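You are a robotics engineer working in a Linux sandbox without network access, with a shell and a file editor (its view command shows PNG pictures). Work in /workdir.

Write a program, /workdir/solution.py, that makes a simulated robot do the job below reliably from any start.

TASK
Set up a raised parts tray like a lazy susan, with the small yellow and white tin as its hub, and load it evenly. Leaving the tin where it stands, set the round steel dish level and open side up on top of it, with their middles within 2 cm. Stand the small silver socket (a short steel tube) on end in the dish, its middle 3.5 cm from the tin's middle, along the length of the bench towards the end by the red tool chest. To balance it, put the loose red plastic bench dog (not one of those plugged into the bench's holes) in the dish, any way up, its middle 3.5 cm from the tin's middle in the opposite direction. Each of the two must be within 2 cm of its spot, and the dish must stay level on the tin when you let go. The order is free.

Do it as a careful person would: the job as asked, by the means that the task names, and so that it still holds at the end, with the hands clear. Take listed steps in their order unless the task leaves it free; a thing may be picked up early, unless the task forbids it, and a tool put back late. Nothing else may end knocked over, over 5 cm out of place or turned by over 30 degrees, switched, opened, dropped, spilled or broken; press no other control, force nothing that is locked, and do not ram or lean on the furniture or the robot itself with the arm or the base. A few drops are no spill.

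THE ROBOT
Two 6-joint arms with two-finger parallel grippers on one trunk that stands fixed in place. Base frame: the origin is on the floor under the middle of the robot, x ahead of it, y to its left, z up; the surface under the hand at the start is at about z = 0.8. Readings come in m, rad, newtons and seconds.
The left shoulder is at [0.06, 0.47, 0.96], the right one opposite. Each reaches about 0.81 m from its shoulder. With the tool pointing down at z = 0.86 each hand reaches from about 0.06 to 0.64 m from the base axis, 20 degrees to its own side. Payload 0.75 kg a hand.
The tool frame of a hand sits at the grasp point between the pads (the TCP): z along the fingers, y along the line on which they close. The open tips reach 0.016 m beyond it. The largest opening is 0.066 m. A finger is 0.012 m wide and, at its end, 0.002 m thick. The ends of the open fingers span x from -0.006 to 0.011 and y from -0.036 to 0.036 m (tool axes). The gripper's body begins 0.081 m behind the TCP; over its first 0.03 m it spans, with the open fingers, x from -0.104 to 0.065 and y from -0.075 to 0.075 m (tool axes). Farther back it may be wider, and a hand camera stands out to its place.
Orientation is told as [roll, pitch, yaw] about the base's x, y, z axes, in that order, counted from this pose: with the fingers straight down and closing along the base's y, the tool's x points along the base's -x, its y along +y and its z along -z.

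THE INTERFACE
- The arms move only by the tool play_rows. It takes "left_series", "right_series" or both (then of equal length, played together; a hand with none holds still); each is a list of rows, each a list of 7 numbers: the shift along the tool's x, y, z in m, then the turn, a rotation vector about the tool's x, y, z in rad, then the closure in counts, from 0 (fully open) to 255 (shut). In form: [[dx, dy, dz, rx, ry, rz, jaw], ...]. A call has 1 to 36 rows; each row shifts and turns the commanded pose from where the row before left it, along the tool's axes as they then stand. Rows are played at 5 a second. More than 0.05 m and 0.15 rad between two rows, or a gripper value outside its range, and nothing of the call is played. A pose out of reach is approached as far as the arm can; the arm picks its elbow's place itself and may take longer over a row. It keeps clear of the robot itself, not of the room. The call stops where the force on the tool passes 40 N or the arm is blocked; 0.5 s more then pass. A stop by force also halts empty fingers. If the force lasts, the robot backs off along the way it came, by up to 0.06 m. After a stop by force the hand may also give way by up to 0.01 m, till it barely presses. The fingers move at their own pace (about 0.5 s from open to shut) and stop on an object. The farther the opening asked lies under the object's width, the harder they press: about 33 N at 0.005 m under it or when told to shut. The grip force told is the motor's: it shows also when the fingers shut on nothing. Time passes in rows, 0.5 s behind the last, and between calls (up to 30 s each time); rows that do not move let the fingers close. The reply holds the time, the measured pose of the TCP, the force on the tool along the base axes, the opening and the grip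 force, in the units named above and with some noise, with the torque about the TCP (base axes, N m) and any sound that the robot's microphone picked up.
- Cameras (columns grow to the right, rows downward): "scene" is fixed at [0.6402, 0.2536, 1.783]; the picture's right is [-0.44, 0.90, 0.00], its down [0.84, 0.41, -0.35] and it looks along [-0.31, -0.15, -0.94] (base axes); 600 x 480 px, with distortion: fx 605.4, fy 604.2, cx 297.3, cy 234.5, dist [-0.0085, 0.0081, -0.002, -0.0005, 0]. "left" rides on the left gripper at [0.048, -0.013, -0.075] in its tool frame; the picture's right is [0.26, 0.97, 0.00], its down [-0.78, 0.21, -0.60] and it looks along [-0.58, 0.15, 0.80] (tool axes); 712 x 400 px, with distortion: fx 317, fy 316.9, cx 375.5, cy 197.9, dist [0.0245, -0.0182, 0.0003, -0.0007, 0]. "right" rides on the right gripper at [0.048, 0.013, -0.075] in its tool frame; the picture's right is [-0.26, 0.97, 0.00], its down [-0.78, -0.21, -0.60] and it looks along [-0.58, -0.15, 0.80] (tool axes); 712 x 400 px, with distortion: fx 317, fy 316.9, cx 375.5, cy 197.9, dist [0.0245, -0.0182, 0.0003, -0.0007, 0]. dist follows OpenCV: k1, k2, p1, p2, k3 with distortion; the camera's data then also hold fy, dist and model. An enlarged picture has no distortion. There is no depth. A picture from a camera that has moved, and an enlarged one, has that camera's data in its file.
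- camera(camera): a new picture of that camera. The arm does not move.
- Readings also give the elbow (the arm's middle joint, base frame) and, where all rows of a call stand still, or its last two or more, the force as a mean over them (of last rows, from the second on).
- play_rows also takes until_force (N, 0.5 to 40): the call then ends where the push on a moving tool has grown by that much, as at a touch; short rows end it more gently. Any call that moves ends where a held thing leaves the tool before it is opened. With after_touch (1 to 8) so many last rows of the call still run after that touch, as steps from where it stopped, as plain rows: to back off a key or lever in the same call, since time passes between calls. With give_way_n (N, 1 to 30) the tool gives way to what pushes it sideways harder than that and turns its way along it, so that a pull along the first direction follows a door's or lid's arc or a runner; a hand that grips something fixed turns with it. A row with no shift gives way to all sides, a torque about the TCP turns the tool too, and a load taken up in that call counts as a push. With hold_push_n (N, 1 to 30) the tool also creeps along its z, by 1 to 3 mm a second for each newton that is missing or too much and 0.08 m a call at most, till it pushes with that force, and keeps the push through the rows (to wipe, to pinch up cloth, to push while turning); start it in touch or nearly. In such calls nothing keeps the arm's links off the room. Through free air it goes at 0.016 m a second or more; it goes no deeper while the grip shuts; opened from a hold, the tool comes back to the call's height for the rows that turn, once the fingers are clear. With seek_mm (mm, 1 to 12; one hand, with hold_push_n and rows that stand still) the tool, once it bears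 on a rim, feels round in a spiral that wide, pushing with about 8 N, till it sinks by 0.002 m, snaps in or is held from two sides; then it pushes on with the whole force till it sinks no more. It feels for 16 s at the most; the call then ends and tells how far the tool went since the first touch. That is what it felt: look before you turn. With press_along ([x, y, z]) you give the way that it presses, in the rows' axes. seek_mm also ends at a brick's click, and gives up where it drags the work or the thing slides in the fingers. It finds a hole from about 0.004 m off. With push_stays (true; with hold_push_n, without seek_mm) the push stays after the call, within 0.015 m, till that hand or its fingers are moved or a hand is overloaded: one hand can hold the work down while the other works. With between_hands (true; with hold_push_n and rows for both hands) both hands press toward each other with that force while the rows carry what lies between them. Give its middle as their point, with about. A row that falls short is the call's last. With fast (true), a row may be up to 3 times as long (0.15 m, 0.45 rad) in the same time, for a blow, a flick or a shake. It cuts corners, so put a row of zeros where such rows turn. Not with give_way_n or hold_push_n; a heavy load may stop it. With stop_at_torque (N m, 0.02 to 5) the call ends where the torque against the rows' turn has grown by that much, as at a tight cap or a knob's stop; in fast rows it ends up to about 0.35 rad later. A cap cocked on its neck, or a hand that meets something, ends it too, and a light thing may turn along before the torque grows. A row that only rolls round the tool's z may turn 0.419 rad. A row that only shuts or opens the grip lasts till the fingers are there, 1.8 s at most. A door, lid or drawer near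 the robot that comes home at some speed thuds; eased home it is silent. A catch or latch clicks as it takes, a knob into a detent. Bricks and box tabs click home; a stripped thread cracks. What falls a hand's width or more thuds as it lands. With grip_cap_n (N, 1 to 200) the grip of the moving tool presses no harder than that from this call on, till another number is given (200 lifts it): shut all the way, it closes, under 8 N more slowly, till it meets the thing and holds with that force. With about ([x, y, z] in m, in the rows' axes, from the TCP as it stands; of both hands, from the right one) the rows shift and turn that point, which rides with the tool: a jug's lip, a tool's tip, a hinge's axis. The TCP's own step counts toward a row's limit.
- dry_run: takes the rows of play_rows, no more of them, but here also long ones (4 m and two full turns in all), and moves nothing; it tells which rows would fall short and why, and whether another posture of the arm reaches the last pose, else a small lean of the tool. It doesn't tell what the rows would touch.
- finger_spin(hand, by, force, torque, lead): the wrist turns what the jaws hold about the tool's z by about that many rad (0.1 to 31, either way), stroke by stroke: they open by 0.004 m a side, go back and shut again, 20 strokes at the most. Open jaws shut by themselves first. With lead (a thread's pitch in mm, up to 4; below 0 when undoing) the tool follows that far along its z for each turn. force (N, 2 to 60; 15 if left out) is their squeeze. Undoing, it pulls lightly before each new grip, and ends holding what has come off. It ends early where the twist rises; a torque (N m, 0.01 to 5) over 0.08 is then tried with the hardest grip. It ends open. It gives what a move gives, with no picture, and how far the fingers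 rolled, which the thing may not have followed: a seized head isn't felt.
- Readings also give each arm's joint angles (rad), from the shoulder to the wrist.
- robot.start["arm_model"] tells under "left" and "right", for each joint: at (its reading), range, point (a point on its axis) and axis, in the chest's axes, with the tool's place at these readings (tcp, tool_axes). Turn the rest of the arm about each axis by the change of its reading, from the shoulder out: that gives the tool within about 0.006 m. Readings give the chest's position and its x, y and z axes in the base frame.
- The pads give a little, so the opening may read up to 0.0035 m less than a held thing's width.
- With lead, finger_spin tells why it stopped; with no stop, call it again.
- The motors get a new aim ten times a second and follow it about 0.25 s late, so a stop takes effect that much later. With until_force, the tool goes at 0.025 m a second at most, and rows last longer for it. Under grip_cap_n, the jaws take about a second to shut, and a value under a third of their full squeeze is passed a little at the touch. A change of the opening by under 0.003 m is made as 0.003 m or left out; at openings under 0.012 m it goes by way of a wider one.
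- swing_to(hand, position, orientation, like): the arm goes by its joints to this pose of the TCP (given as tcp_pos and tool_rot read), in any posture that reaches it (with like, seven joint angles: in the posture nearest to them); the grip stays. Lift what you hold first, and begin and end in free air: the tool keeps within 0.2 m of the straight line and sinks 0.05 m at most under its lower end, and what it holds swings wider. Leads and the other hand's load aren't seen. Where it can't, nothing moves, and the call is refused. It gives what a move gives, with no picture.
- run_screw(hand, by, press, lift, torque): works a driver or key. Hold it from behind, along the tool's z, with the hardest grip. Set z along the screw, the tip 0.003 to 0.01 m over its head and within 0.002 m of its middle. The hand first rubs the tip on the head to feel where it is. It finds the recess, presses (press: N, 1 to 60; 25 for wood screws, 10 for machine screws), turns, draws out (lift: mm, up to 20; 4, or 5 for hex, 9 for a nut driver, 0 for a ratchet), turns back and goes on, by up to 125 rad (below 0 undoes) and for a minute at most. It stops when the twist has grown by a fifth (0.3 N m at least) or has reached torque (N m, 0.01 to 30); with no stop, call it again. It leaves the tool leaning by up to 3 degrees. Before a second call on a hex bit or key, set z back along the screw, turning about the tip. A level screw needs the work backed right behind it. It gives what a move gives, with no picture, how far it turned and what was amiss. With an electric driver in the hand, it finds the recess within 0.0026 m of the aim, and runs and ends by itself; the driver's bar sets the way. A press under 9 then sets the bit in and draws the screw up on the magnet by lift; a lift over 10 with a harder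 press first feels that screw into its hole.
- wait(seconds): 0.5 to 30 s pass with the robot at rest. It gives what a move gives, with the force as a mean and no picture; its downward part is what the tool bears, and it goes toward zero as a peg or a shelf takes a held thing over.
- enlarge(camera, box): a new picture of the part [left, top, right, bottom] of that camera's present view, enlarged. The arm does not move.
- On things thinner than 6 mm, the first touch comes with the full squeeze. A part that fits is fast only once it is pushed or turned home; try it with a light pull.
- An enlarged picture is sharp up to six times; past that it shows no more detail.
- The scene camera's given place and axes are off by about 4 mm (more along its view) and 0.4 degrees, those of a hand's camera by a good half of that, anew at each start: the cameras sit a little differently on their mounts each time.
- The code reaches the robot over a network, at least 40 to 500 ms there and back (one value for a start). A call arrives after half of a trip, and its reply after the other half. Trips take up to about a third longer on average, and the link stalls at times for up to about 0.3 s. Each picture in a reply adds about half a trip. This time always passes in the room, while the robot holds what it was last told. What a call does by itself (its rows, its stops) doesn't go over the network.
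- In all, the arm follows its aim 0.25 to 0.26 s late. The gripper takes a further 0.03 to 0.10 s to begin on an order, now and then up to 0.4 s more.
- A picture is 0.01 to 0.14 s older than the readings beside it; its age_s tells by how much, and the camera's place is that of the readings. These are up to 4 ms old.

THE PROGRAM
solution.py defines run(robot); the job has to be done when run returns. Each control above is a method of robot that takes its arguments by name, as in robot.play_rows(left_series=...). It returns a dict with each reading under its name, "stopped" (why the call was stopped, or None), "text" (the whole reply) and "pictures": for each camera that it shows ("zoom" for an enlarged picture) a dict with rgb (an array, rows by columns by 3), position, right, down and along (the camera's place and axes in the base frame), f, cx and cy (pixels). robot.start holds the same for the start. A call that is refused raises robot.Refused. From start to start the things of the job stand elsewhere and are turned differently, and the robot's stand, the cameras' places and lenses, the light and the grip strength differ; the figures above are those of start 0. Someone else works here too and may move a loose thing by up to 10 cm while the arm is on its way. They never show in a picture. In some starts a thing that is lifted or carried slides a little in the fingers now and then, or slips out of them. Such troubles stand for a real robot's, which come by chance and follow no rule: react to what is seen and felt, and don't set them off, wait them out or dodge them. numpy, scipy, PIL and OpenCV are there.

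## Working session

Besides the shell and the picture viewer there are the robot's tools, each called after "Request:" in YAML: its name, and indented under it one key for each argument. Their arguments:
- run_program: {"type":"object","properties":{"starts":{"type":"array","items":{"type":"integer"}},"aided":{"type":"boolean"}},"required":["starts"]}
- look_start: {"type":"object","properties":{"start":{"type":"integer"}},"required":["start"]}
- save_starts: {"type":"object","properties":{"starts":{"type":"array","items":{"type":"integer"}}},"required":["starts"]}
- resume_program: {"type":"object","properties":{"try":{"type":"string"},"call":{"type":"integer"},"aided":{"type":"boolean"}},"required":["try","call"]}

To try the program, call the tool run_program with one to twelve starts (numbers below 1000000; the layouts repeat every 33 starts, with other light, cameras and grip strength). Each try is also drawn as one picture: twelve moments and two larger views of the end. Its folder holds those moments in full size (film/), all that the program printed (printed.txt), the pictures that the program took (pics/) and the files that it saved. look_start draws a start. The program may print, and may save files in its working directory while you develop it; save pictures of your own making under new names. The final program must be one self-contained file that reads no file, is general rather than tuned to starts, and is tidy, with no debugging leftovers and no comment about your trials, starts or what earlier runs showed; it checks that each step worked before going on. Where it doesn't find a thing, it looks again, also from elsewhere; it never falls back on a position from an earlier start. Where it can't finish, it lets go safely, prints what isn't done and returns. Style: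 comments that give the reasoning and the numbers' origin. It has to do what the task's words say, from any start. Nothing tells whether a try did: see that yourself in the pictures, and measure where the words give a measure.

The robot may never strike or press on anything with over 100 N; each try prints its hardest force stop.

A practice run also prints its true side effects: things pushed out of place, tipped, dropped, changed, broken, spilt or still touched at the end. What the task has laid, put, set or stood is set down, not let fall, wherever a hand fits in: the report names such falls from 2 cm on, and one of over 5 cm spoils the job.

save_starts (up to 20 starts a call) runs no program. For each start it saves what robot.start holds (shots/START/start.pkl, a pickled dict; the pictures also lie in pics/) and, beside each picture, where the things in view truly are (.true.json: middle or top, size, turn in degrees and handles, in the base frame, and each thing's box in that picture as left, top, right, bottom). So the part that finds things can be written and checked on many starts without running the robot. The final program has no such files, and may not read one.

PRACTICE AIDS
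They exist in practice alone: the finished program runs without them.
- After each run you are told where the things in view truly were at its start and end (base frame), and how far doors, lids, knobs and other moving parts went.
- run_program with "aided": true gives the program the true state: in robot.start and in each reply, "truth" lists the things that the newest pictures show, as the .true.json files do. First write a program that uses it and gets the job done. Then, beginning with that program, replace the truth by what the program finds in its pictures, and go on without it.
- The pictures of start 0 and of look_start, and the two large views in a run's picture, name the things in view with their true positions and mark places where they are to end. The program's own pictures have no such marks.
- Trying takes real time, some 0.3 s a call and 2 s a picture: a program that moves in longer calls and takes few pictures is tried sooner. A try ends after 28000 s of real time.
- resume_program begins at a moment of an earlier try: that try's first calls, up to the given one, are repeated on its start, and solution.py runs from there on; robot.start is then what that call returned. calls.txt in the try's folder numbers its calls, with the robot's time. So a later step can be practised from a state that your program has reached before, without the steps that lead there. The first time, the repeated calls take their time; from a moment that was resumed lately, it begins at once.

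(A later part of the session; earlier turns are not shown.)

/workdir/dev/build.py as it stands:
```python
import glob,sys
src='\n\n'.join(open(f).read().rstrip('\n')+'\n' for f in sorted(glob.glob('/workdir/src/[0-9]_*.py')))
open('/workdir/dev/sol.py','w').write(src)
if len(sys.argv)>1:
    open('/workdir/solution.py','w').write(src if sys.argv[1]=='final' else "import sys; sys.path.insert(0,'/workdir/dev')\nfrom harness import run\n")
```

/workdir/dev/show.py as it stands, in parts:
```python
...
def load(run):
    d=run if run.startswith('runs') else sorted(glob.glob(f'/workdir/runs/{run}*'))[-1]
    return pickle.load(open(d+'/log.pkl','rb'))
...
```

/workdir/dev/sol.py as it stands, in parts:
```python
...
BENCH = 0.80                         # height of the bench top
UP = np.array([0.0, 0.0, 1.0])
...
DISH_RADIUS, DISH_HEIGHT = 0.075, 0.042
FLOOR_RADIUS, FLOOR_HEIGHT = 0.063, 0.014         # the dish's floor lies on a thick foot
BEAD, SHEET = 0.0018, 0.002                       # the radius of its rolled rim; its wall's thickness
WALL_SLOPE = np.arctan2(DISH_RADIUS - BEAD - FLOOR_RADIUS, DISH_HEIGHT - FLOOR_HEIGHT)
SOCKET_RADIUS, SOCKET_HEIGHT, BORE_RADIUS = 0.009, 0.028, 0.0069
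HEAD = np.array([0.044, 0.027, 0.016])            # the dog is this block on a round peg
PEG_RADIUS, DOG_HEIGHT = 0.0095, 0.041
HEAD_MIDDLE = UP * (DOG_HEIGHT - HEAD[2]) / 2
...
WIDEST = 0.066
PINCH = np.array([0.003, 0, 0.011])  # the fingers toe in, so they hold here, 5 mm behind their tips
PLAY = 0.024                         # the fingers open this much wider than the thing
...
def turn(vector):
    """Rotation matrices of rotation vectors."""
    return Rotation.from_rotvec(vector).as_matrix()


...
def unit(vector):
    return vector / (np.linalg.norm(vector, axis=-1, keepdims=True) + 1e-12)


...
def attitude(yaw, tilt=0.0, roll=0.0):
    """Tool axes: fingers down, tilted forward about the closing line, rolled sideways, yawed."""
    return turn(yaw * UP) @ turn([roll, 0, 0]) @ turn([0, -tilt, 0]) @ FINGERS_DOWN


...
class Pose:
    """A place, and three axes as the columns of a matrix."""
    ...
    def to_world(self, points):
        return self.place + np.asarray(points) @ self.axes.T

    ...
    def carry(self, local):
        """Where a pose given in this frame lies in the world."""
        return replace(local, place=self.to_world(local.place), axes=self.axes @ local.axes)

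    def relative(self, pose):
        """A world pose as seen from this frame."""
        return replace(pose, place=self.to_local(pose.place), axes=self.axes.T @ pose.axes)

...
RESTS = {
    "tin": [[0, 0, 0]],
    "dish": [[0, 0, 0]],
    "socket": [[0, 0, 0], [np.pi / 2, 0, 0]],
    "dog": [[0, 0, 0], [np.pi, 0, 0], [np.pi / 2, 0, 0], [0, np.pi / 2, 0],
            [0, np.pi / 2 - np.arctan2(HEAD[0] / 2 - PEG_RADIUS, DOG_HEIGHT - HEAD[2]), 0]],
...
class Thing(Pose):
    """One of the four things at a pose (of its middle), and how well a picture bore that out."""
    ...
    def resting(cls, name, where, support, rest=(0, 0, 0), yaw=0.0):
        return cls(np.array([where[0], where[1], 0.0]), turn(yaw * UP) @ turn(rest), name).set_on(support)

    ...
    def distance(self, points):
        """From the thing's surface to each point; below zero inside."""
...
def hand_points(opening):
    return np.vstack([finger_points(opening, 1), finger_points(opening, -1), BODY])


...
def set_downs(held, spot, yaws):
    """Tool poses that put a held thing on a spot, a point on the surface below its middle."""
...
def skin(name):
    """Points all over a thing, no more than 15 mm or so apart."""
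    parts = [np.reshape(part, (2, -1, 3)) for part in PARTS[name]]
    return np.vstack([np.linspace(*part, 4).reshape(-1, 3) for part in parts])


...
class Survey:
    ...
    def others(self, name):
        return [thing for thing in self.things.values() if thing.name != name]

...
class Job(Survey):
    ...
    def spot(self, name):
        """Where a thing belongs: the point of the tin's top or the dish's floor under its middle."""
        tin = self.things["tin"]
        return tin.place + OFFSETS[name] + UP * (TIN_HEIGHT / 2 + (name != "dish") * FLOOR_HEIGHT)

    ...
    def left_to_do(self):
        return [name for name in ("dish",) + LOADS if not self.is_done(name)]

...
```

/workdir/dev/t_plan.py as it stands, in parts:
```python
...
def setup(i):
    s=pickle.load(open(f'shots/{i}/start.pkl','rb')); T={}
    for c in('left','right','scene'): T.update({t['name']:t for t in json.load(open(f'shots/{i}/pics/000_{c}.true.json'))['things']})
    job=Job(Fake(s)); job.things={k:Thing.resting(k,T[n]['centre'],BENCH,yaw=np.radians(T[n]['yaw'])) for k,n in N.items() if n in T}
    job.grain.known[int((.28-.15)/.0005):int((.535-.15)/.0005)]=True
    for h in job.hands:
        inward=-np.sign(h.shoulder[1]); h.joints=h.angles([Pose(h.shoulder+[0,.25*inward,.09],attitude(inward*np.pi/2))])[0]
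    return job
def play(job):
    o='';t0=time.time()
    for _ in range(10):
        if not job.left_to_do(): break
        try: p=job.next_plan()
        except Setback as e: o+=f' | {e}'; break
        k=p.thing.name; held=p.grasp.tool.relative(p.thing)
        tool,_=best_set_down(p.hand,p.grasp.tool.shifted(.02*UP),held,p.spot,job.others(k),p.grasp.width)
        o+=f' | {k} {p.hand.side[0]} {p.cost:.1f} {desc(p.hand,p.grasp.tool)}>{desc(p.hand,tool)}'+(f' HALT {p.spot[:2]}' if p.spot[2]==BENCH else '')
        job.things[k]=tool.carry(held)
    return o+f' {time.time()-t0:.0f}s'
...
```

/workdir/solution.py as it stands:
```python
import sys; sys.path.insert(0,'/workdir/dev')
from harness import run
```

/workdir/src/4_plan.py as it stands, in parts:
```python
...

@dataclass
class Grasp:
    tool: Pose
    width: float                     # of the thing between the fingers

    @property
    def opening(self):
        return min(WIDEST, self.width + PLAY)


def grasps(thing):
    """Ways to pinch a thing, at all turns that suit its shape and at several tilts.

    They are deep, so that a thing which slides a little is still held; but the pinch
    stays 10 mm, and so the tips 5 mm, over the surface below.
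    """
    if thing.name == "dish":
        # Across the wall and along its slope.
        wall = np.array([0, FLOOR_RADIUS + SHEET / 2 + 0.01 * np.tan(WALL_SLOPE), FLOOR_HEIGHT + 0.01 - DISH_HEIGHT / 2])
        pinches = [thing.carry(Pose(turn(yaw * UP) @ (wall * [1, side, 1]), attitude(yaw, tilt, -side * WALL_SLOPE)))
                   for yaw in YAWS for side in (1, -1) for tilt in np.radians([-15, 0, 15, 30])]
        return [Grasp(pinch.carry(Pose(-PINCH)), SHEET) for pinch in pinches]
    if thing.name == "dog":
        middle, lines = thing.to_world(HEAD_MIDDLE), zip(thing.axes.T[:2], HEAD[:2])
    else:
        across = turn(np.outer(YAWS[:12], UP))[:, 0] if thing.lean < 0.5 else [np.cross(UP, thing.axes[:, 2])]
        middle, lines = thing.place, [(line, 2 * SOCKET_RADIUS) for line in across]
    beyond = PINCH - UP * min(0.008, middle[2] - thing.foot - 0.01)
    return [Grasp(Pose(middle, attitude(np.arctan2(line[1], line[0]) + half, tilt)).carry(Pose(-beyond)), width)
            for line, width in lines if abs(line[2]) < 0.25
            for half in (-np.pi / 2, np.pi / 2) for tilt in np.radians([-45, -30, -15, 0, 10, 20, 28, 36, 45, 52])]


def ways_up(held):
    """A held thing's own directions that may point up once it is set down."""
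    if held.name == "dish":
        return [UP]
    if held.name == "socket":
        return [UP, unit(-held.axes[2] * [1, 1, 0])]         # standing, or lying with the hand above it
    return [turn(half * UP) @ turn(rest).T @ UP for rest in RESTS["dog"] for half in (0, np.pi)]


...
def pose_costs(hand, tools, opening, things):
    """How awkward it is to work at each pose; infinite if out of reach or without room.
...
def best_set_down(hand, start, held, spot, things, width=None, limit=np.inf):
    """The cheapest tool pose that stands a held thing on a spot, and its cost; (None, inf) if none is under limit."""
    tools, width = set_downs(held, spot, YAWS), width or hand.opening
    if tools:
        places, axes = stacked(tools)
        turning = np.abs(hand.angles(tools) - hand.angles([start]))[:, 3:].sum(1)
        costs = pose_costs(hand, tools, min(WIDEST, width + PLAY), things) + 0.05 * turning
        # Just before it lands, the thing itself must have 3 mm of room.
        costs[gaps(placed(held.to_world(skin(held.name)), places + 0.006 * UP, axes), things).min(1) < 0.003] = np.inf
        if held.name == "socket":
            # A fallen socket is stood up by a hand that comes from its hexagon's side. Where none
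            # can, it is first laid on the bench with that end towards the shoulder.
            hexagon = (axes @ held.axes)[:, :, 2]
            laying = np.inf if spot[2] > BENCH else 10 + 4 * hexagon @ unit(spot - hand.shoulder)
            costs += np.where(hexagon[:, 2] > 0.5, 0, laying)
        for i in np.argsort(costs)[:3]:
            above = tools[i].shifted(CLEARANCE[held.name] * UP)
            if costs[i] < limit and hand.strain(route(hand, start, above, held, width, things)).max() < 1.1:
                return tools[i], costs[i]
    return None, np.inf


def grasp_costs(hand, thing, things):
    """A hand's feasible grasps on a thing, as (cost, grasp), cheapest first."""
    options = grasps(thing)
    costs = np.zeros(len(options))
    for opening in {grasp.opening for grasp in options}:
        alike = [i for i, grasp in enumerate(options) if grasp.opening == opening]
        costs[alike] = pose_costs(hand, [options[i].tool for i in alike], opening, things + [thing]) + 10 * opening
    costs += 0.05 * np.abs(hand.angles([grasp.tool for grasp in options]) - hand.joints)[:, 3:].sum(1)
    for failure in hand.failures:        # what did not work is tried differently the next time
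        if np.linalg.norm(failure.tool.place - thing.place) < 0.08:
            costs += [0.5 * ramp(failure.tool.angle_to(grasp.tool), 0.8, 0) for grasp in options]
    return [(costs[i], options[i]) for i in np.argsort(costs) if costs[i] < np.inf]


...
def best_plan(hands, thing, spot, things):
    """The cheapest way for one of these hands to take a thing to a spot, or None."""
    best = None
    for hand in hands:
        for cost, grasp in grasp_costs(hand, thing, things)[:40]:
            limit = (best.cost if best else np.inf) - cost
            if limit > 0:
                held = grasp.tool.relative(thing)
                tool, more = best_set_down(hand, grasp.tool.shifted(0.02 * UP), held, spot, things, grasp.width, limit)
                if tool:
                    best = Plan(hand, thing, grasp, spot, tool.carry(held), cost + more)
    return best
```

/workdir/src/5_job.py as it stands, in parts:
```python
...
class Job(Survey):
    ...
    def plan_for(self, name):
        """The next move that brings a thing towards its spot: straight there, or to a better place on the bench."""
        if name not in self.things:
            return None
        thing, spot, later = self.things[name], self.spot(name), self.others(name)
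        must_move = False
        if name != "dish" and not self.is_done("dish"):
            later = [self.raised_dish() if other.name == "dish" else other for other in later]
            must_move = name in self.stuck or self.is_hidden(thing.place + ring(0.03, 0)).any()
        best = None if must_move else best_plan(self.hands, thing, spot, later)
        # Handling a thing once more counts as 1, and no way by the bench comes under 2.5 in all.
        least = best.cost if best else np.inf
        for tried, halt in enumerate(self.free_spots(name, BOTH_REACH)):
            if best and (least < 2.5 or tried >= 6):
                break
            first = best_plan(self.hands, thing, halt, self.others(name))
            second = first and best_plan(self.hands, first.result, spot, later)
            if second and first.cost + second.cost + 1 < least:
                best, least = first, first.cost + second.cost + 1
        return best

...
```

View /workdir/view/a.png

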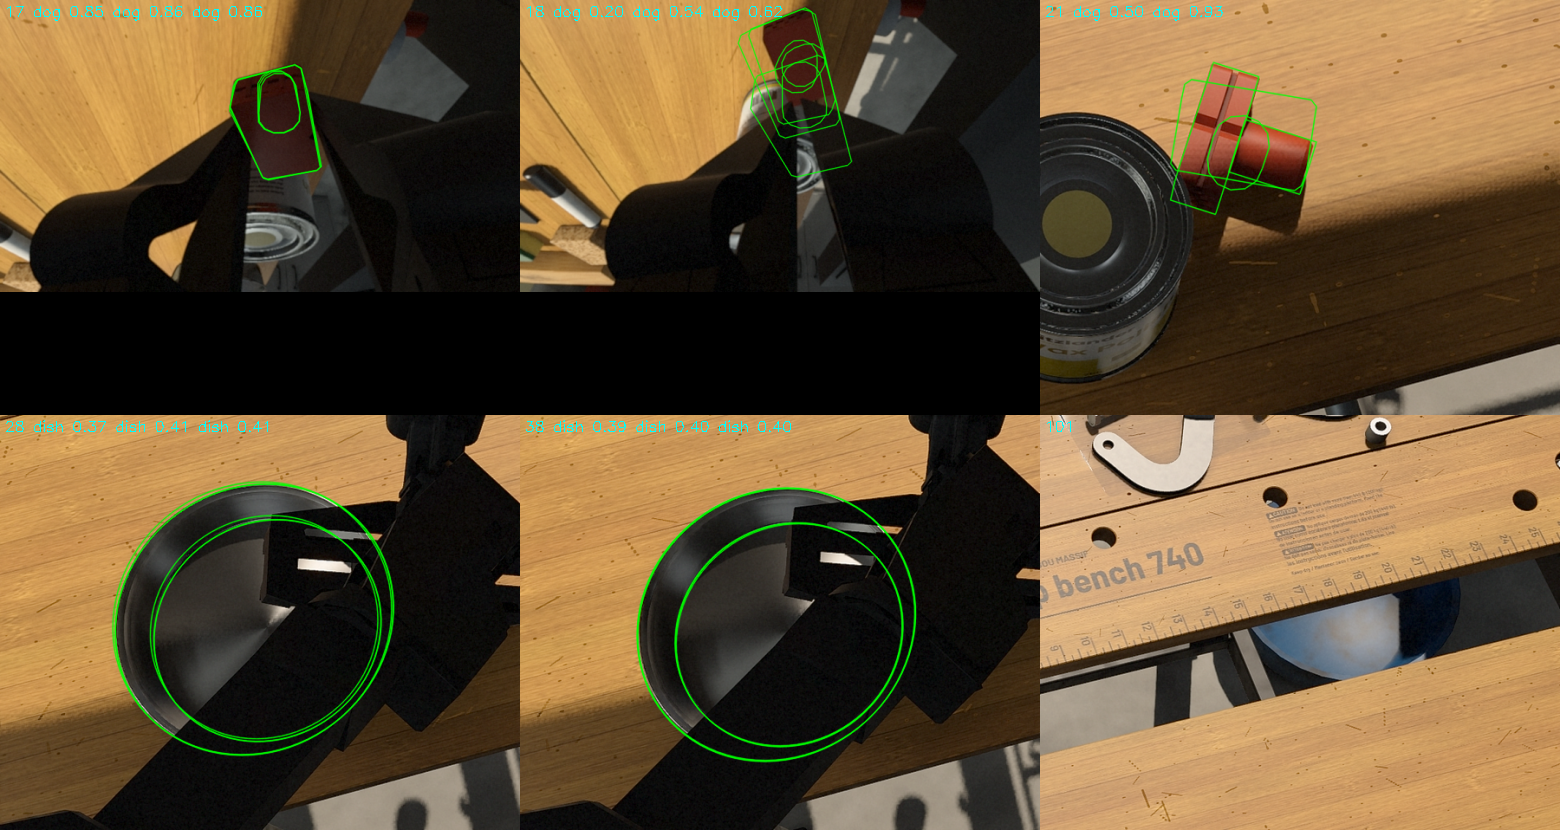

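```bash
cd /workdir && cat > dev/t_fallen.py <<'E'
"""t_fallen.py name seed starts: a load at a random rest near the tin, the dish still on the bench."""
import sys; sys.path.insert(0,'/workdir/dev')
from t_plan import *
name=sys.argv[1]; rng=np.random.default_rng(int(sys.argv[2])); ok=n=0
for i in map(int,sys.argv[3:]):
  for k in range(2):
    job=setup(i); tin=job.things['tin']
    while True:
        a=rng.random()*6.28; p=tin.place+rng.uniform(.045,.10)*np.array([np.cos(a),np.sin(a),0]); r=rng.choice([1,2,2,2,4] if name=='dog' else [1])
        th=Thing.resting(name,p,BENCH,RESTS[name][r],rng.random()*6.28)
        if .29<p[0]<.52 and all(o.distance(th.to_world(skin(name))).min()>0 for o in job.others(name)): break
    job.things[name]=th; gap=tin.distance(th.to_world(skin(name))).min(); o=play(job); good=not job.left_to_do(); ok+=good; n+=1
    print(i,'rest',r,f'gap {gap*1e3:.0f} dir {np.degrees(a):.0f}','OK' if good else 'FAIL',o,flush=True)
print('total',ok,n)
E
export OMP_NUM_THREADS=1 OPENBLAS_NUM_THREADS=1
(timeout 560 python dev/t_fallen.py dog 1 $(seq 0 19) > /tmp/dog0.txt &  timeout 560 python dev/t_fallen.py socket 1 $(seq 0 19) > /tmp/sock0.txt; wait); for f in /tmp/dog0.txt /tmp/sock0.txt; do grep -c OK $f; grep -E 'FAIL|total' $f | cut -c1-60; done
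```

```text
31
4 rest 4 gap 27 dir 308 FAIL  | dish l 0.9 t20 s0.0>t20 s0.0
6 rest 4 gap 7 dir 135 FAIL  | dish l 1.9 t25 s0.0>t25 s0.6 
7 rest 2 gap 13 dir 64 FAIL  | socket r 0.6 t10 s0.0>t10 s0.
8 rest 2 gap 16 dir 312 FAIL  | dish l 0.9 t20 s0.0>t20 s0.0
11 rest 2 gap 17 dir 28 FAIL  | dish l 0.9 t20 s0.0>t20 s0.0
14 rest 1 gap 1 dir 359 FAIL  | socket r 0.5 t 0 s0.0>t 0 s0
15 rest 2 gap 5 dir 134 FAIL  | socket r 0.5 t 0 s0.0>t 0 s0
17 rest 2 gap 27 dir 103 FAIL  | dish r 0.9 t20 s0.1>t20 s0.
18 rest 2 gap 22 dir 67 FAIL  | dish l 0.9 t20 s0.0>t20 s0.0
total 31 40
26
0 rest 1 gap 16 dir 341 FAIL  | dish l 0.9 t20 s0.0>t20 s0.0
2 rest 1 gap 11 dir 73 FAIL  | dish l 0.9 t20 s0.0>t20 s0.0 
5 rest 1 gap 28 dir 22 FAIL  | dish l 0.9 t20 s0.0>t20 s0.0 
7 rest 1 gap 42 dir 53 FAIL  | dog r 0.9 t10 s0.1>t10 s0.0 H
7 rest 1 gap 9 dir 283 FAIL  | dog r 0.9 t10 s0.1>t10 s0.0 H
9 rest 1 gap 7 dir 347 FAIL  | dish l 0.9 t20 s0.0>t20 s0.0 
11 rest 1 gap 39 dir 88 FAIL  | dish l 0.9 t20 s0.0>t20 s0.0
12 rest 1 gap 3 dir 299 FAIL  | dish r 0.9 t20 s0.0>t20 s-0.
14 rest 1 gap 30 dir 312 FAIL  | dish l 0.9 t20 s0.0>t20 s0.
15 rest 1 gap 7 dir 358 FAIL  | dish r 0.9 t20 s0.0>t20 s0.0
15 rest 1 gap 6 dir 26 FAIL  | dish r 0.9 t20 s0.0>t20 s0.0 
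16 rest 1 gap 38 dir 211 FAIL  | dish l 0.9 t20 s0.0>t20 s0.
17 rest 1 gap 24 dir 131 FAIL  | dog r 0.7 t 0 s0.0>t 0 s0.0
18 rest 1 gap 11 dir 113 FAIL  | dish l 0.9 t20 s0.0>t20 s0.
total 26 40
```

```bash
cd /workdir && python - <<'E'
p='src/4_plan.py'; s=open(p).read()
a=s.index('@dataclass\nclass Grasp:'); b=s.index('def ways_up')
s=s[:a]+'''@dataclass
class Grasp:
    tool: Pose
    width: float                     # of the thing between the fingers
    play: float = PLAY

    @property
    def opening(self):
        return min(WIDEST, self.width + self.play)


def holds(load):
    """Where a load has two faces for the fingers: the point midway, the level line through both, and their distance."""
    axis = load.axes[:, 2]
    across = turn(np.outer(YAWS[:12], UP))[:, 0] if load.lean < 0.5 else [unit(np.cross(UP, axis))]
    if load.name == "socket":
        found = [(load.place, line, 2 * SOCKET_RADIUS) for line in across] + [(load.place, axis, SOCKET_HEIGHT)]
    else:
        # The peg is taken 9 mm from its end, which keeps the fingers' edges off the head.
        head, peg = load.to_world([HEAD_MIDDLE, UP * (0.009 - DOG_HEIGHT / 2)])
        found = [(head, load.axes[:, 0], HEAD[0]), (head, load.axes[:, 1], HEAD[1]), (load.place, axis, DOG_HEIGHT)]
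        found += [(peg, line, 2 * PEG_RADIUS) for line in across if axis[2] < 0.1]
    return [(middle, line, width) for middle, line, width in found if abs(line[2]) < 0.25]


def grasps(thing):
    """Ways to pinch a thing, at all turns that suit its shape and at several tilts.

    They are deep, so that a thing which slides a little is still held; but the pinch
    stays 10 mm, and so the tips 5 mm, over the surface below.
    """
    if thing.name == "dish":
        # Across the wall and along its slope.
        wall = np.array([0, FLOOR_RADIUS + SHEET / 2 + 0.01 * np.tan(WALL_SLOPE), FLOOR_HEIGHT + 0.01 - DISH_HEIGHT / 2])
        pinches = [thing.carry(Pose(turn(yaw * UP) @ (wall * [1, side, 1]), attitude(yaw, tilt, -side * WALL_SLOPE)))
                   for yaw in YAWS for side in (1, -1) for tilt in np.radians([-15, 0, 15, 30])]
        return [Grasp(pinch.carry(Pose(-PINCH)), SHEET) for pinch in pinches]
    options = []
    for middle, line, width in holds(thing):
        beyond = PINCH - UP * min(0.008, middle[2] - thing.foot - 0.01)
        shut = hand_points(width)
        for half, tilt in itertools.product((-np.pi / 2, np.pi / 2), np.radians([-45, -30, -15, 0, 10, 20, 28, 36, 45, 52])):
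            tool = Pose(middle, attitude(np.arctan2(line[1], line[0]) + half, tilt)).carry(Pose(-beyond))
            if thing.distance(tool.to_world(shut)).min() > -0.001:       # nothing wider is between the fingers
                options += [Grasp(tool, width), Grasp(tool, width, PLAY / 2)]
    return options


'''+s[b:]
s=s.replace('''    costs = np.zeros(len(options))
    for opening in {grasp.opening for grasp in options}:
        alike = [i for i, grasp in enumerate(options) if grasp.opening == opening]
        costs[alike] = pose_costs(''','''    costs = np.array([float(grasp.play < PLAY) for grasp in options])       # half the play is for tight places only
    for opening in {grasp.opening for grasp in options}:
        alike = [i for i, grasp in enumerate(options) if grasp.opening == opening]
        costs[alike] += pose_costs(''')
s=s.replace("grasp_costs(hand, thing, things)[:40]","grasp_costs(hand, thing, things)[:60]")
open(p,'w').write(s)
p='src/5_job.py'; s=open(p).read()
s=s.replace('''            second = first and best_plan(self.hands, first.result, spot, later)
            if second and first.cost + second.cost + 1 < least:
                best, least = first, first.cost + second.cost + 1
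        return best''','''            if first:
                # Even where the spot is not one more move away, the thing is better off in the open.
                second = best_plan(self.hands, first.result, spot, later)
                cost = first.cost + 1 + (second.cost if second else 50)
                if cost < least:
                    best, least = first, cost
        return best''')
open(p,'w').write(s)
E
python dev/build.py stub; export OMP_NUM_THREADS=1 OPENBLAS_NUM_THREADS=1
(timeout 570 python dev/t_fallen.py dog 1 $(seq 0 19) > /tmp/dog1.txt &  timeout 570 python dev/t_fallen.py socket 1 $(seq 0 19) > /tmp/sock1.txt; wait); for f in /tmp/dog1.txt /tmp/sock1.txt; do grep -c OK $f; grep -E 'FAIL|total' $f | cut -c1-260; done
```

```text
37
4 rest 4 gap 27 dir 308 FAIL  | dish l 0.9 t20 s0.0>t20 s0.0 | dish l 0.9 t20 s0.0>t20 s0.0 HALT [0.46 0.2 ] | no hand can make the next move 6s
6 rest 4 gap 7 dir 135 FAIL  | dish l 1.9 t25 s0.0>t25 s0.6 | dish r 0.9 t20 s0.0>t20 s0.0 HALT [ 0.46 -0.42] | no hand can make the next move 6s
14 rest 1 gap 1 dir 359 FAIL  | dish l 0.9 t20 s0.0>t20 s0.0 | dish l 0.9 t20 s0.0>t20 s0.0 HALT [0.46 0.22] | no hand can make the next move 17s
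total 37 40
27
2 rest 1 gap 11 dir 73 FAIL  | socket l 7.1 t10 s0.0>t 0 s0.0 HALT [0.44 0.16] | socket l 6.7 t 0 s0.0>t 0 s0.0 HALT [0.44 0.16] | socket l 6.7 t 0 s0.0>t 0 s0.0 HALT [0.44 0.16] | socket l 6.7 t 0 s0.0>t 0 s0.0 HALT [0.44 0.16] | socket l 6.7 t 0 s0.0>t 0 s0.
3 rest 1 gap 19 dir 101 FAIL  | socket l 14.6 t28 s0.0>t28 s0.8 HALT [ 0.46 -0.02] | dog r 0.8 t10 s0.0>t10 s0.0 HALT [ 0.46 -0.12] | socket r 7.2 t20 s0.0>t20 s0.0 HALT [ 0.46 -0.02] | socket r 7.1 t20 s0.0>t20 s0.0 HALT [ 0.46 -0.02] | socket r 7.1 t20 s0.0>
4 rest 1 gap 25 dir 279 FAIL  | socket r 6.8 t10 s0.0>t10 s0.0 HALT [ 0.4 -0.1] | socket r 6.6 t 0 s0.0>t 0 s0.0 HALT [ 0.4 -0.1] | socket r 6.6 t 0 s0.0>t 0 s0.0 HALT [ 0.4 -0.1] | socket r 6.6 t 0 s0.0>t 0 s0.0 HALT [ 0.4 -0.1] | socket r 6.6 t 0 s0.0>t 0 s0
7 rest 1 gap 42 dir 53 FAIL  | socket l 7.1 t10 s0.1>t 0 s0.0 HALT [0.38 0.18] | socket l 6.7 t 0 s0.0>t 0 s0.0 HALT [0.38 0.18] | socket l 6.7 t 0 s0.0>t 0 s0.0 HALT [0.38 0.18] | socket l 6.7 t 0 s0.0>t 0 s0.0 HALT [0.38 0.18] | socket l 6.7 t 0 s0.0>t 0 s0.
7 rest 1 gap 9 dir 283 FAIL  | socket r 7.2 t15 s0.2>t 0 s0.0 HALT [ 0.38 -0.14] | socket r 6.7 t 0 s0.0>t 0 s0.0 HALT [ 0.38 -0.14] | socket r 6.7 t 0 s0.0>t 0 s0.0 HALT [ 0.38 -0.14] | socket r 6.7 t 0 s0.0>t 0 s0.0 HALT [ 0.38 -0.14] | socket r 6.7 t 0 s0.0
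9 rest 1 gap 7 dir 347 FAIL  | socket l 7.4 t15 s0.0>t 0 s0.2 HALT [ 0.32 -0.02] | socket l 6.7 t10 s0.0>t10 s0.0 HALT [ 0.32 -0.02] | socket l 6.7 t10 s0.0>t10 s0.0 HALT [ 0.32 -0.02] | socket l 6.7 t10 s0.0>t10 s0.0 HALT [ 0.32 -0.02] | socket l 6.7 t10 s0.0
14 rest 1 gap 30 dir 312 FAIL  | socket r 7.3 t15 s0.2>t 0 s0.0 HALT [ 0.44 -0.2 ] | socket r 6.7 t 0 s0.0>t 0 s0.0 HALT [ 0.44 -0.2 ] | socket r 6.7 t 0 s0.0>t 0 s0.0 HALT [ 0.44 -0.2 ] | socket r 6.7 t 0 s0.0>t 0 s0.0 HALT [ 0.44 -0.2 ] | socket r 6.7 t 0 s0
15 rest 1 gap 7 dir 358 FAIL  | socket r 7.6 t 0 s0.5>t 0 s0.0 HALT [0.32 0.  ] | socket r 6.7 t10 s0.0>t10 s0.0 HALT [0.32 0.  ] | socket r 6.7 t10 s0.0>t10 s0.0 HALT [0.32 0.  ] | socket r 6.7 t10 s0.0>t10 s0.0 HALT [0.32 0.  ] | socket r 6.7 t10 s0.0>t10 s0
15 rest 1 gap 6 dir 26 FAIL  | dish r 0.9 t20 s0.0>t20 s0.0 | dish r 0.9 t20 s0.0>t20 s0.0 HALT [0.36 0.02] | no hand can make the next move 5s
16 rest 1 gap 38 dir 211 FAIL  | socket r 6.8 t 0 s0.0>t 0 s0.0 HALT [ 0.4  -0.12] | socket r 6.6 t 0 s0.0>t 0 s0.0 HALT [ 0.4  -0.12] | socket r 6.6 t 0 s0.0>t 0 s0.0 HALT [ 0.4  -0.12] | socket r 6.6 t 0 s0.0>t 0 s0.0 HALT [ 0.4  -0.12] | socket r 6.6 t 0 s0
17 rest 1 gap 24 dir 131 FAIL  | socket r 7.0 t 0 s0.0>t 0 s0.0 HALT [ 0.36 -0.06] | socket r 6.7 t 0 s0.0>t 0 s0.0 HALT [ 0.36 -0.06] | socket r 6.7 t 0 s0.0>t 0 s0.0 HALT [ 0.36 -0.06] | socket r 6.7 t 0 s0.0>t 0 s0.0 HALT [ 0.36 -0.06] | socket r 6.7 t 0 s0
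18 rest 1 gap 11 dir 113 FAIL  | socket r 7.1 t10 s0.1>t10 s0.0 HALT [ 0.48 -0.1 ] | socket r 6.7 t10 s0.0>t10 s0.0 HALT [ 0.48 -0.1 ] | socket r 6.7 t10 s0.0>t10 s0.0 HALT [ 0.48 -0.1 ] | socket r 6.7 t10 s0.0>t10 s0.0 HALT [ 0.48 -0.1 ] | socket r 6.7 t10 s0
18 rest 1 gap 34 dir 350 FAIL  | socket r 6.8 t 0 s0.0>t 0 s0.0 HALT [ 0.44 -0.18] | socket r 6.7 t 0 s0.0>t 0 s0.0 HALT [ 0.44 -0.18] | socket r 6.7 t 0 s0.0>t 0 s0.0 HALT [ 0.44 -0.18] | socket r 6.7 t 0 s0.0>t 0 s0.0 HALT [ 0.44 -0.18] | socket r 6.7 t 0 s0
total 27 40
```

```bash
cd /workdir && sed -i 's/else 10 + 4 \* hexagon/else 20 + 4 * hexagon/' src/4_plan.py && python dev/build.py stub; export OMP_NUM_THREADS=1 OPENBLAS_NUM_THREADS=1
(timeout 570 python dev/t_fallen.py socket 1 $(seq 0 9) > /tmp/sock1.txt &  timeout 570 python dev/t_fallen.py socket 2 $(seq 10 19) > /tmp/sock2.txt; wait); for f in /tmp/sock1.txt /tmp/sock2.txt; do sed -E 's/ s-?0\.[0-3]//g; s/ \| (dish|dog) [lr] [0-9.]+ t ?[0-9]+( s[0-9.]+)?>t ?[0-9]+( s[0-9.]+)?//g; s/socket //g' $f | cut -c1-200; done
```

```text
0 rest 1 gap 44 dir 184 OK  | r 17.0 t10>t 0 HALT [ 0.4  -0.08] | r 16.8 t10>t10 HALT [ 0.48 -0.06] | r 4.7 t36 s0.9>t54 8s
0 rest 1 gap 16 dir 341 OK  | l 6.8 t52>t38 HALT [0.32 0.22] | l 0.6 t 0>t 0 3s
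1 rest 1 gap 16 dir 298 OK  | r 18.6 t10 s0.4>t10 s0.7 HALT [ 0.4  -0.12] HALT [0.32 0.24] | r 4.2 t36 s0.4>t54 14s
1 rest 1 gap 40 dir 10 OK  | l 22.1 t45 s0.7>t45 s0.5 HALT [ 0.36 -0.18] HALT [0.32 0.24] | r 4.1 t45 s0.4>t45 17s
2 rest 1 gap 41 dir 119 OK  | l 25.8 t20>t20 s0.8 HALT [ 0.32 -0.12] | r 4.1 t45>t45 7s
2 rest 1 gap 11 dir 73 FAIL  | l 17.1 t10>t 0 HALT [0.44 0.16] | l 16.7 t 0>t 0 HALT [0.44 0.16] | l 16.7 t 0>t 0 HALT [0.44 0.16] | l 16.7 t 0>t 0 HALT [0.44 0.16] | l 16.7 t 0>t 0 HALT [0.44 0.16] |
3 rest 1 gap 19 dir 101 FAIL  | l 24.6 t28>t28 s0.8 HALT [ 0.46 -0.02] HALT [ 0.46 -0.12] | r 17.2 t20>t20 HALT [ 0.46 -0.02] | r 17.1 t20>t20 HALT [ 0.46 -0.02] | r 17.1 t20>t20 HALT [ 0.46 -0.02] | 
3 rest 1 gap 34 dir 346 OK  | r 20.2 t28 s0.8>t28 s0.5 HALT [ 0.4  -0.16] HALT [ 0.48 -0.1 ] | r 4.1 t36>t54 16s
4 rest 1 gap 1 dir 100 OK  | l 24.7 t28>t28 s0.9 HALT [0.5  0.02] | r 4.0 t45>t45 9s
4 rest 1 gap 25 dir 279 FAIL  | r 16.8 t10>t10 HALT [ 0.4 -0.1] | r 16.6 t 0>t 0 HALT [ 0.4 -0.1] | r 16.6 t 0>t 0 HALT [ 0.4 -0.1] | r 16.6 t 0>t 0 HALT [ 0.4 -0.1] | r 16.6 t 0>t 0 HALT [ 0.4 -0.1] 
5 rest 1 gap 23 dir 14 OK  | r 17.3 t 0>t 0 HALT [ 0.5  -0.16] | r 18.9 t28 s0.5>t28 s0.9 HALT [0.32 0.16] | r 4.2 t36>t54 10s
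5 rest 1 gap 28 dir 22 OK  | r 16.8 t 0>t 0 HALT [ 0.5  -0.16] | r 18.9 t28 s0.5>t28 s0.9 HALT [0.32 0.16] | r 4.2 t36>t54 10s
6 rest 1 gap 8 dir 213 OK  | r 17.2 t20>t20 HALT [0.32 0.08] | r 4.6 t36 s0.7>t54 9s
6 rest 1 gap 22 dir 183 OK  | r 5.9 t52 s0.7>t38 HALT [0.32 0.  ] | r 0.9 t10>t10 5s
7 rest 1 gap 42 dir 53 FAIL  | l 17.1 t10>t 0 HALT [0.38 0.18] | l 16.7 t 0>t 0 HALT [0.38 0.18] | l 16.7 t 0>t 0 HALT [0.38 0.18] | l 16.7 t 0>t 0 HALT [0.38 0.18] | l 16.7 t 0>t 0 HALT [0.38 0.18] |
7 rest 1 gap 9 dir 283 FAIL  | r 17.2 t15>t 0 HALT [ 0.38 -0.14] | r 16.7 t 0>t 0 HALT [ 0.38 -0.14] | r 16.7 t 0>t 0 HALT [ 0.38 -0.14] | r 16.7 t 0>t 0 HALT [ 0.38 -0.14] | r 16.7 t 0>t 0 HALT [ 0.3
8 rest 1 gap 40 dir 310 OK  | r 26.2 t30>t30 s0.8 HALT [0.32 0.16] | l 6.7 t52 s1.0>t38 11s
8 rest 1 gap 41 dir 259 OK  | r 26.5 t28>t28 s0.9 HALT [0.32 0.16] | l 5.7 t52>t38 11s
9 rest 1 gap 28 dir 77 OK  | l 25.1 t30>t30 s0.7 HALT [ 0.4  -0.08] | r 4.3 t36 s0.5>t54 9s
9 rest 1 gap 7 dir 347 FAIL  | l 17.4 t15>t 0 HALT [ 0.32 -0.02] | l 16.7 t10>t10 HALT [ 0.32 -0.02] | l 16.7 t10>t10 HALT [ 0.32 -0.02] | l 16.7 t10>t10 HALT [ 0.32 -0.02] | l 16.7 t10>t10 HALT [ 0.3
total 14 20
10 rest 1 gap 12 dir 94 OK  | l 29.9 t45>t45 s0.5 HALT [ 0.5  -0.08] | r 4.0 t45>t45 8s
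10 rest 1 gap 25 dir 33 FAIL  | l 17.6 t20>t 0 HALT [0.46 0.08] | l 16.7 t10>t10 HALT [0.46 0.08] | l 16.7 t10>t10 HALT [0.46 0.08] | l 16.7 t10>t10 HALT [0.46 0.08] | l 16.7 t10>t10 HALT [0.46 0.08] 
11 rest 1 gap 47 dir 73 FAIL  | l 16.9 t 0>t 0 HALT [0.32 0.16] | l 16.8 t 0>t 0 HALT [0.32 0.16] | l 16.8 t 0>t 0 HALT [0.32 0.16] | l 16.8 t 0>t 0 HALT [0.32 0.16] | l 16.8 t 0>t 0 HALT [0.32 0.16] 
11 rest 1 gap 31 dir 306 OK  | r 19.2 t 0>t 0 s0.6 HALT [ 0.48 -0.08] | r 4.2 t36>t54 s0.4 6s
12 rest 1 gap 19 dir 298 OK  | r 17.4 t20>t 0 HALT [ 0.32 -0.02] | r 16.8 t10>t10 HALT [ 0.5  -0.08] | r 4.8 t36 s0.9>t54 11s
12 rest 1 gap 21 dir 122 OK  | r 17.1 t15>t 0 HALT [ 0.32 -0.02] | r 16.8 t10>t10 HALT [ 0.5  -0.08] | r 4.8 t36 s0.9>t54 9s
13 rest 1 gap 41 dir 164 OK  | l 5.3 t52>t38 HALT [ 0.32 -0.08] | l 1.3 t20>t20 6s
13 rest 1 gap 46 dir 139 OK  | l 17.2 t20>t20 HALT [ 0.32 -0.08] | r 4.5 t36>t54 10s
14 rest 1 gap 17 dir 276 FAIL  | r 17.1 t10>t 0 HALT [ 0.44 -0.2 ] | r 16.7 t 0>t 0 HALT [ 0.44 -0.2 ] | r 16.7 t 0>t 0 HALT [ 0.44 -0.2 ] | r 16.7 t 0>t 0 HALT [ 0.44 -0.2 ] | r 16.7 t 0>t 0 HALT [ 0
14 rest 1 gap 5 dir 62 FAIL  | l 19.9 t36>t 0 HALT [0.32 0.32] | l 16.9 t 0>t 0 HALT [0.32 0.32] | l 16.9 t 0>t 0 HALT [0.32 0.32] | l 16.9 t 0>t 0 HALT [0.32 0.32] | l 16.9 t 0>t 0 HALT [0.32 0.32] |
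15 rest 1 gap 17 dir 36 FAIL  HALT [0.36 0.02] | no hand can make the next move 6s
15 rest 1 gap 19 dir 223 OK  | r 17.3 t20>t20 HALT [0.32 0.08] | r 4.6 t36 s0.7>t54 9s
16 rest 1 gap 23 dir 270 FAIL  | r 17.2 t15>t15 HALT [ 0.44 -0.26] | r 16.7 t 0>t 0 HALT [ 0.4  -0.12] | r 16.6 t 0>t 0 HALT [ 0.4  -0.12] | r 16.6 t 0>t 0 HALT [ 0.4  -0.12] | r 16.6 t 0>t 0 HALT [ 0
16 rest 1 gap 46 dir 182 FAIL  | r 17.0 t 0>t 0 HALT [ 0.4  -0.12] | r 16.6 t 0>t 0 HALT [ 0.4  -0.12] | r 16.6 t 0>t 0 HALT [ 0.4  -0.12] | r 16.6 t 0>t 0 HALT [ 0.4  -0.12] | r 16.6 t 0>t 0 HALT [ 0
17 rest 1 gap 22 dir 248 FAIL  | r 18.1 t20 s0.8>t 0 HALT [ 0.36 -0.06] | r 16.7 t 0>t 0 HALT [ 0.36 -0.06] | r 16.7 t 0>t 0 HALT [ 0.36 -0.06] | r 16.7 t 0>t 0 HALT [ 0.36 -0.06] | r 16.7 t 0>t 0 HAL
17 rest 1 gap 50 dir 107 FAIL  | r 16.9 t 0>t 0 HALT [ 0.36 -0.06] | r 16.7 t 0>t 0 HALT [ 0.36 -0.06] | r 16.7 t 0>t 0 HALT [ 0.36 -0.06] | r 16.7 t 0>t 0 HALT [ 0.36 -0.06] | r 16.7 t 0>t 0 HALT [ 0
18 rest 1 gap 15 dir 5 FAIL  | r 17.0 t 0>t 0 HALT [ 0.44 -0.18] | r 16.7 t 0>t 0 HALT [ 0.44 -0.18] | r 16.7 t 0>t 0 HALT [ 0.44 -0.18] | r 16.7 t 0>t 0 HALT [ 0.44 -0.18] | r 16.7 t 0>t 0 HALT [ 0.4
18 rest 1 gap 16 dir 353 FAIL  | r 17.8 t10 s0.8>t10 HALT [ 0.48 -0.1 ] | r 16.7 t10>t10 HALT [ 0.48 -0.1 ] | r 16.7 t10>t10 HALT [ 0.48 -0.1 ] | r 16.7 t10>t10 HALT [ 0.48 -0.1 ] | r 16.7 t10>t10 HAL
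19 rest 1 gap 13 dir 18 OK  | l 18.2 t28>t28 s0.4 HALT [ 0.32 -0.14] | l 4.1 t36>t54 7s
19 rest 1 gap 17 dir 76 OK  | l 18.5 t28 s0.5>t28 s0.4 HALT [ 0.32 -0.14] | l 4.1 t36>t54 8s
total 9 20
```

```bash
cd /workdir && cat > dev/t_standmap.py <<'E'
import sys; sys.path.insert(0,'/workdir/dev')
from t_plan import *
job=setup(4); h=job.hands[1]; print(h.shoulder)
for x in (.30,.36,.42,.48,.52):
    row=''
    for y in np.arange(-.54,.3,.09):
        p=np.array([x,y,BENCH]); out=[]
        base=np.arctan2(*(h.shoulder-p)[1::-1])
        for d in np.radians(np.arange(-180,180,30)):
            th=Thing.resting('socket',p,BENCH,RESTS['socket'][1],base+d+np.pi/2)
            g=[c for c,g in grasp_costs(h,th,[]) if g.width<.02 and -g.tool.axes[:,2]@th.axes[:,2]>np.sin(np.radians(35))]
            out.append(str(min(9,int(g[0]))) if g else '.')
        row+=f" {''.join(out)}"
    print(f'{x:.2f}',row,flush=True)
print('    ',' '.join(f'{y:12.2f}' for y in np.arange(-.54,.3,.09)))
# standing set-downs
p=np.array([.45,-.1,BENCH]); base=np.arctan2(*(h.shoulder-p)[1::-1]); th=Thing.resting('socket',p,BENCH,RESTS['socket'][1],base+np.pi/2)
G=[g for g in grasps(th) if g.width<.02 and g.play==PLAY and -g.tool.axes[:,2]@th.axes[:,2]>np.sin(np.radians(35))]
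for g in G:
  print('tilt',round(np.degrees(np.arccos(-g.tool.axes[2,2]))),'x up' if g.tool.axes[2,0]>0 else 'x down')
  for x in (.30,.36,.42,.48,.52):
    row=''
    for y in np.arange(-.54,.3,.09):
        T=[t for t in set_downs(g.tool.relative(th),np.array([x,y,BENCH]),YAWS) if t.carry(g.tool.relative(th)).axes[2,2]>.5]
        row+=f' {pose_costs(h,T,.042,[]).min():5.1f}' if T else '  -'
    print(f'{x:.2f}',row)
E
python dev/t_standmap.py
```

```text
[ 0.06 -0.47  0.96]
0.30  ..211....12. ..21....212. ..22....112. .22....21112 .21....21112 .......1111. .......111.. ......211... ......12.... ............
0.36  .21112.21112 .21112.21112 .21112.21112 .21112.21112 .21111.11112 ...111.111.. ....11.11... ....21112... ......34.... ............
0.42  .21112.21112 .21112.21112 .21112.21112 .21111.11112 ..1111.1111. ...111.111.. ....11211... .....111.... ............ ............
0.48  ..1111.1111. .21111.11112 ..1111.1111. ..2111.1112. ...111.111.. ....11.11... ....21112... .....212.... ............ ............
0.52  ..2111.1112. ..1111.1111. ..2111.1112. ...111.111.. ...111.111.. ....11211... .....111.... .....424.... ............ ............
            -0.54        -0.45        -0.36        -0.27        -0.18        -0.09        -0.00         0.09         0.18         0.27
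tilt 45 x up
0.30    2.2   2.3   2.1   2.0   1.8   1.8   1.8   1.8   2.3   inf
0.36    2.0   2.0   1.9   1.9   1.8   1.8   1.8   1.8   2.1   inf
0.42    1.8   1.9   1.8   1.8   1.8   1.8   1.8   1.8   inf   inf
0.48    1.8   1.8   1.8   1.8   1.8   1.8   1.8   1.9   inf   inf
0.52    1.8   1.8   1.8   1.8   1.8   1.8   1.8   2.2   inf   inf
tilt 36 x down
0.30    inf   inf   inf   inf   inf   inf   inf   inf   inf   inf
0.36    inf   inf   inf   inf   inf   inf   inf   inf   inf   inf
0.42    inf   inf   inf   inf   inf   inf   inf   inf   inf   inf
0.48    inf   inf   inf   inf   inf   inf   inf   inf   inf   inf
0.52    inf   inf   inf   inf   inf   inf   inf   inf   inf   inf
tilt 45 x down
0.30    inf   inf   inf   inf   inf   inf   inf   inf   inf   inf
0.36    inf   inf   inf   inf   inf   inf   inf   inf   inf   inf
0.42    inf   inf   inf   inf   inf   inf   inf   inf   inf   inf
0.48    inf   inf   inf   inf   inf   inf   inf   inf   inf   inf
0.52    inf   inf   inf   inf   inf   inf   inf   inf   inf   inf
tilt 52 x down
0.30    1.5   1.5   1.5   1.5   1.5   1.5   1.5   1.5   1.9   inf
0.36    1.5   1.5   1.5   1.5   1.5   1.5   1.5   1.5   2.4   inf
0.42    1.5   1.5   1.5   1.5   1.5   1.5   1.5   1.5   inf   inf
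0.48    1.5   1.5   1.5   1.5   1.5   1.5   1.5   2.1   inf   inf
0.52    1.5   1.5   1.5   1.5   1.5   1.5   1.5   inf   inf   inf
```

```bash
cd /workdir && python - <<'E'
p='src/4_plan.py'; s=open(p).read()
a=s.index("            # A fallen socket is stood up"); b=s.index("            costs += np.where(hexagon")
s=s[:a]+'''            # A fallen socket is stood up by a hand that comes from its hexagon's side. Where none can, it is first
            # laid on the bench with that end 0.7 rad off the way to the shoulder: straight on, the wrist would be too.
            hexagon = (axes @ held.axes)[:, :, 2]
            off = np.arccos(np.clip(hexagon @ unit((hand.shoulder - spot) * [1, 1, 0]), -1, 1))
            laying = np.inf if spot[2] > BENCH else 10 + 3 * np.abs(off - 0.7)
'''+s[b:]
open(p,'w').write(s)
E
python dev/build.py stub; export OMP_NUM_THREADS=1 OPENBLAS_NUM_THREADS=1
(timeout 570 python dev/t_fallen.py socket 1 $(seq 0 9) > /tmp/sock1.txt &  timeout 570 python dev/t_fallen.py socket 2 $(seq 10 19) > /tmp/sock2.txt; wait); for f in /tmp/sock1.txt /tmp/sock2.txt; do sed -E 's/ s-?0\.[0-3]//g; s/ \| (dish|dog) [lr] [0-9.]+ t ?[0-9]+( s[0-9.]+)?>t ?[0-9]+( s[0-9.]+)?//g; s/socket //g' $f | grep -E 'FAIL|total'| cut -c1-200; done
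```

```text
total 20 20
15 rest 1 gap 17 dir 36 FAIL  HALT [0.36 0.02] | no hand can make the next move 6s
total 19 20
```

```bash
cd /workdir && export OMP_NUM_THREADS=1 OPENBLAS_NUM_THREADS=1; sed -i "s/o+=f' | {k} {p.hand.side\[0\]} {p.cost:.1f} /o+=f' | {k} {p.hand.side[0]} w{p.grasp.width*1e3:.0f}{\"n\" if p.grasp.play<PLAY else \"\"} {p.cost:.1f} /" dev/t_plan.py; (python dev/t_plan.py $(seq 0 9) > /tmp/a.txt & python dev/t_plan.py $(seq 10 19) > /tmp/b.txt; wait); cat /tmp/a.txt /tmp/b.txt | sed -E 's/ s-?0\.[0-3]//g' | cut -c1-220
```

```text
 0  | dish l w2 0.9 t20>t20 | socket r w18 2.6 t30>t30 s0.8 | dog r w27 1.5 t20>t20 8s
 1  | dog r w27 0.8 t 0>t 0 HALT [ 0.4  -0.08] | dish l w2 0.9 t20>t20 | socket l w18 1.3 t20>t20 | dog r w27 1.3 t20>t20 3s
 2  | dish l w2 0.9 t20>t20 | socket r w18 1.3 t20>t20 | dog r w27 1.0 t10>t10 2s
 3  | dog r w27 0.7 t10>t10 HALT [ 0.4  -0.06] | dish l w2 0.9 t20>t20 | socket r w18 1.9 t28>t28 s0.5 | dog r w27 1.2 t20>t20 4s
 4  | dish l w2 0.9 t20>t20 | socket r w18 1.6 t28>t28 | dog r w27 1.1 t10>t10 1s
 5  | dish l w2 0.9 t20>t20 | socket r w18 0.5 t 0>t 0 | dog r w27 0.7 t 0>t 0 1s
 6  | dish l w2 1.9 t25>t25 s0.6 | socket r w18 1.0 t15>t15 | dog r w27 0.8 t10>t10 2s
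 7  | dog r w27 0.9 t10>t10 HALT [ 0.38 -0.14] | dish l w2 0.9 t20>t20 | socket r w18 1.9 t28>t28 s0.4 | dog r w27 1.3 t20>t20 4s
 8  | dish l w2 0.9 t20>t20 | socket r w18 0.9 t15>t15 | dog r w27 0.9 t10>t10 2s
 9  | socket r w18 0.6 t10>t10 HALT [ 0.32 -0.02] | dish l w2 0.9 t20>t20 | socket l w18 0.9 t 0>t 0 | dog r w27 2.3 t28 s0.5>t28 5s
10  | dish l w2 0.9 t20>t20 | socket r w18 1.1 t20>t20 | dog r w27 0.8 t10>t10 2s
11  | dish l w2 0.9 t20>t20 | socket r w18 0.9 t10>t10 | dog r w27 0.7 t10>t10 2s
12  | dish r w2 0.9 t20>t20 | socket r w18 0.5 t 0>t 0 | dog r w27 0.6 t 0>t 0 1s
13  | socket r w18 0.6 t10>t10 HALT [ 0.32 -0.08] | dish l w2 0.9 t20>t20 | socket l w18 1.3 t20>t20 | dog r w44 2.3 t30>t30 s0.4 6s
14  | dish l w2 0.9 t20>t20 | socket r w18 1.7 t20>t20 s0.5 | dog r w44 1.4 t20>t20 1s
15  | socket r w18 0.5 t 0>t 0 HALT [0.32 0.  ] | dish r w2 0.9 t20>t20 | socket r w18 0.6 t10>t10 | dog r w27 0.7 t 0>t 0 3s
16  | dish l w2 0.9 t20>t20 | socket r w18 1.7 t28>t28 | dog r w27 1.1 t15>t15 1s
17  | dog r w27 0.7 t 0>t 0 HALT [0.32 0.  ] | dish r w2 0.9 t20>t20 | socket r w18 0.5 t 0>t 0 | dog r w27 0.7 t 0>t 0 2s
18  | dish l w2 0.9 t20>t20 | socket r w18 0.6 t 0>t 0 | dog r w27 0.7 t 0>t 0 1s
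19  | socket l w18 0.7 t10>t10 HALT [0.32 0.04] | dish l w2 0.9 t20>t20 | socket l w18 0.5 t 0>t 0 | dog l w27 1.4 t20>t20 2s
```

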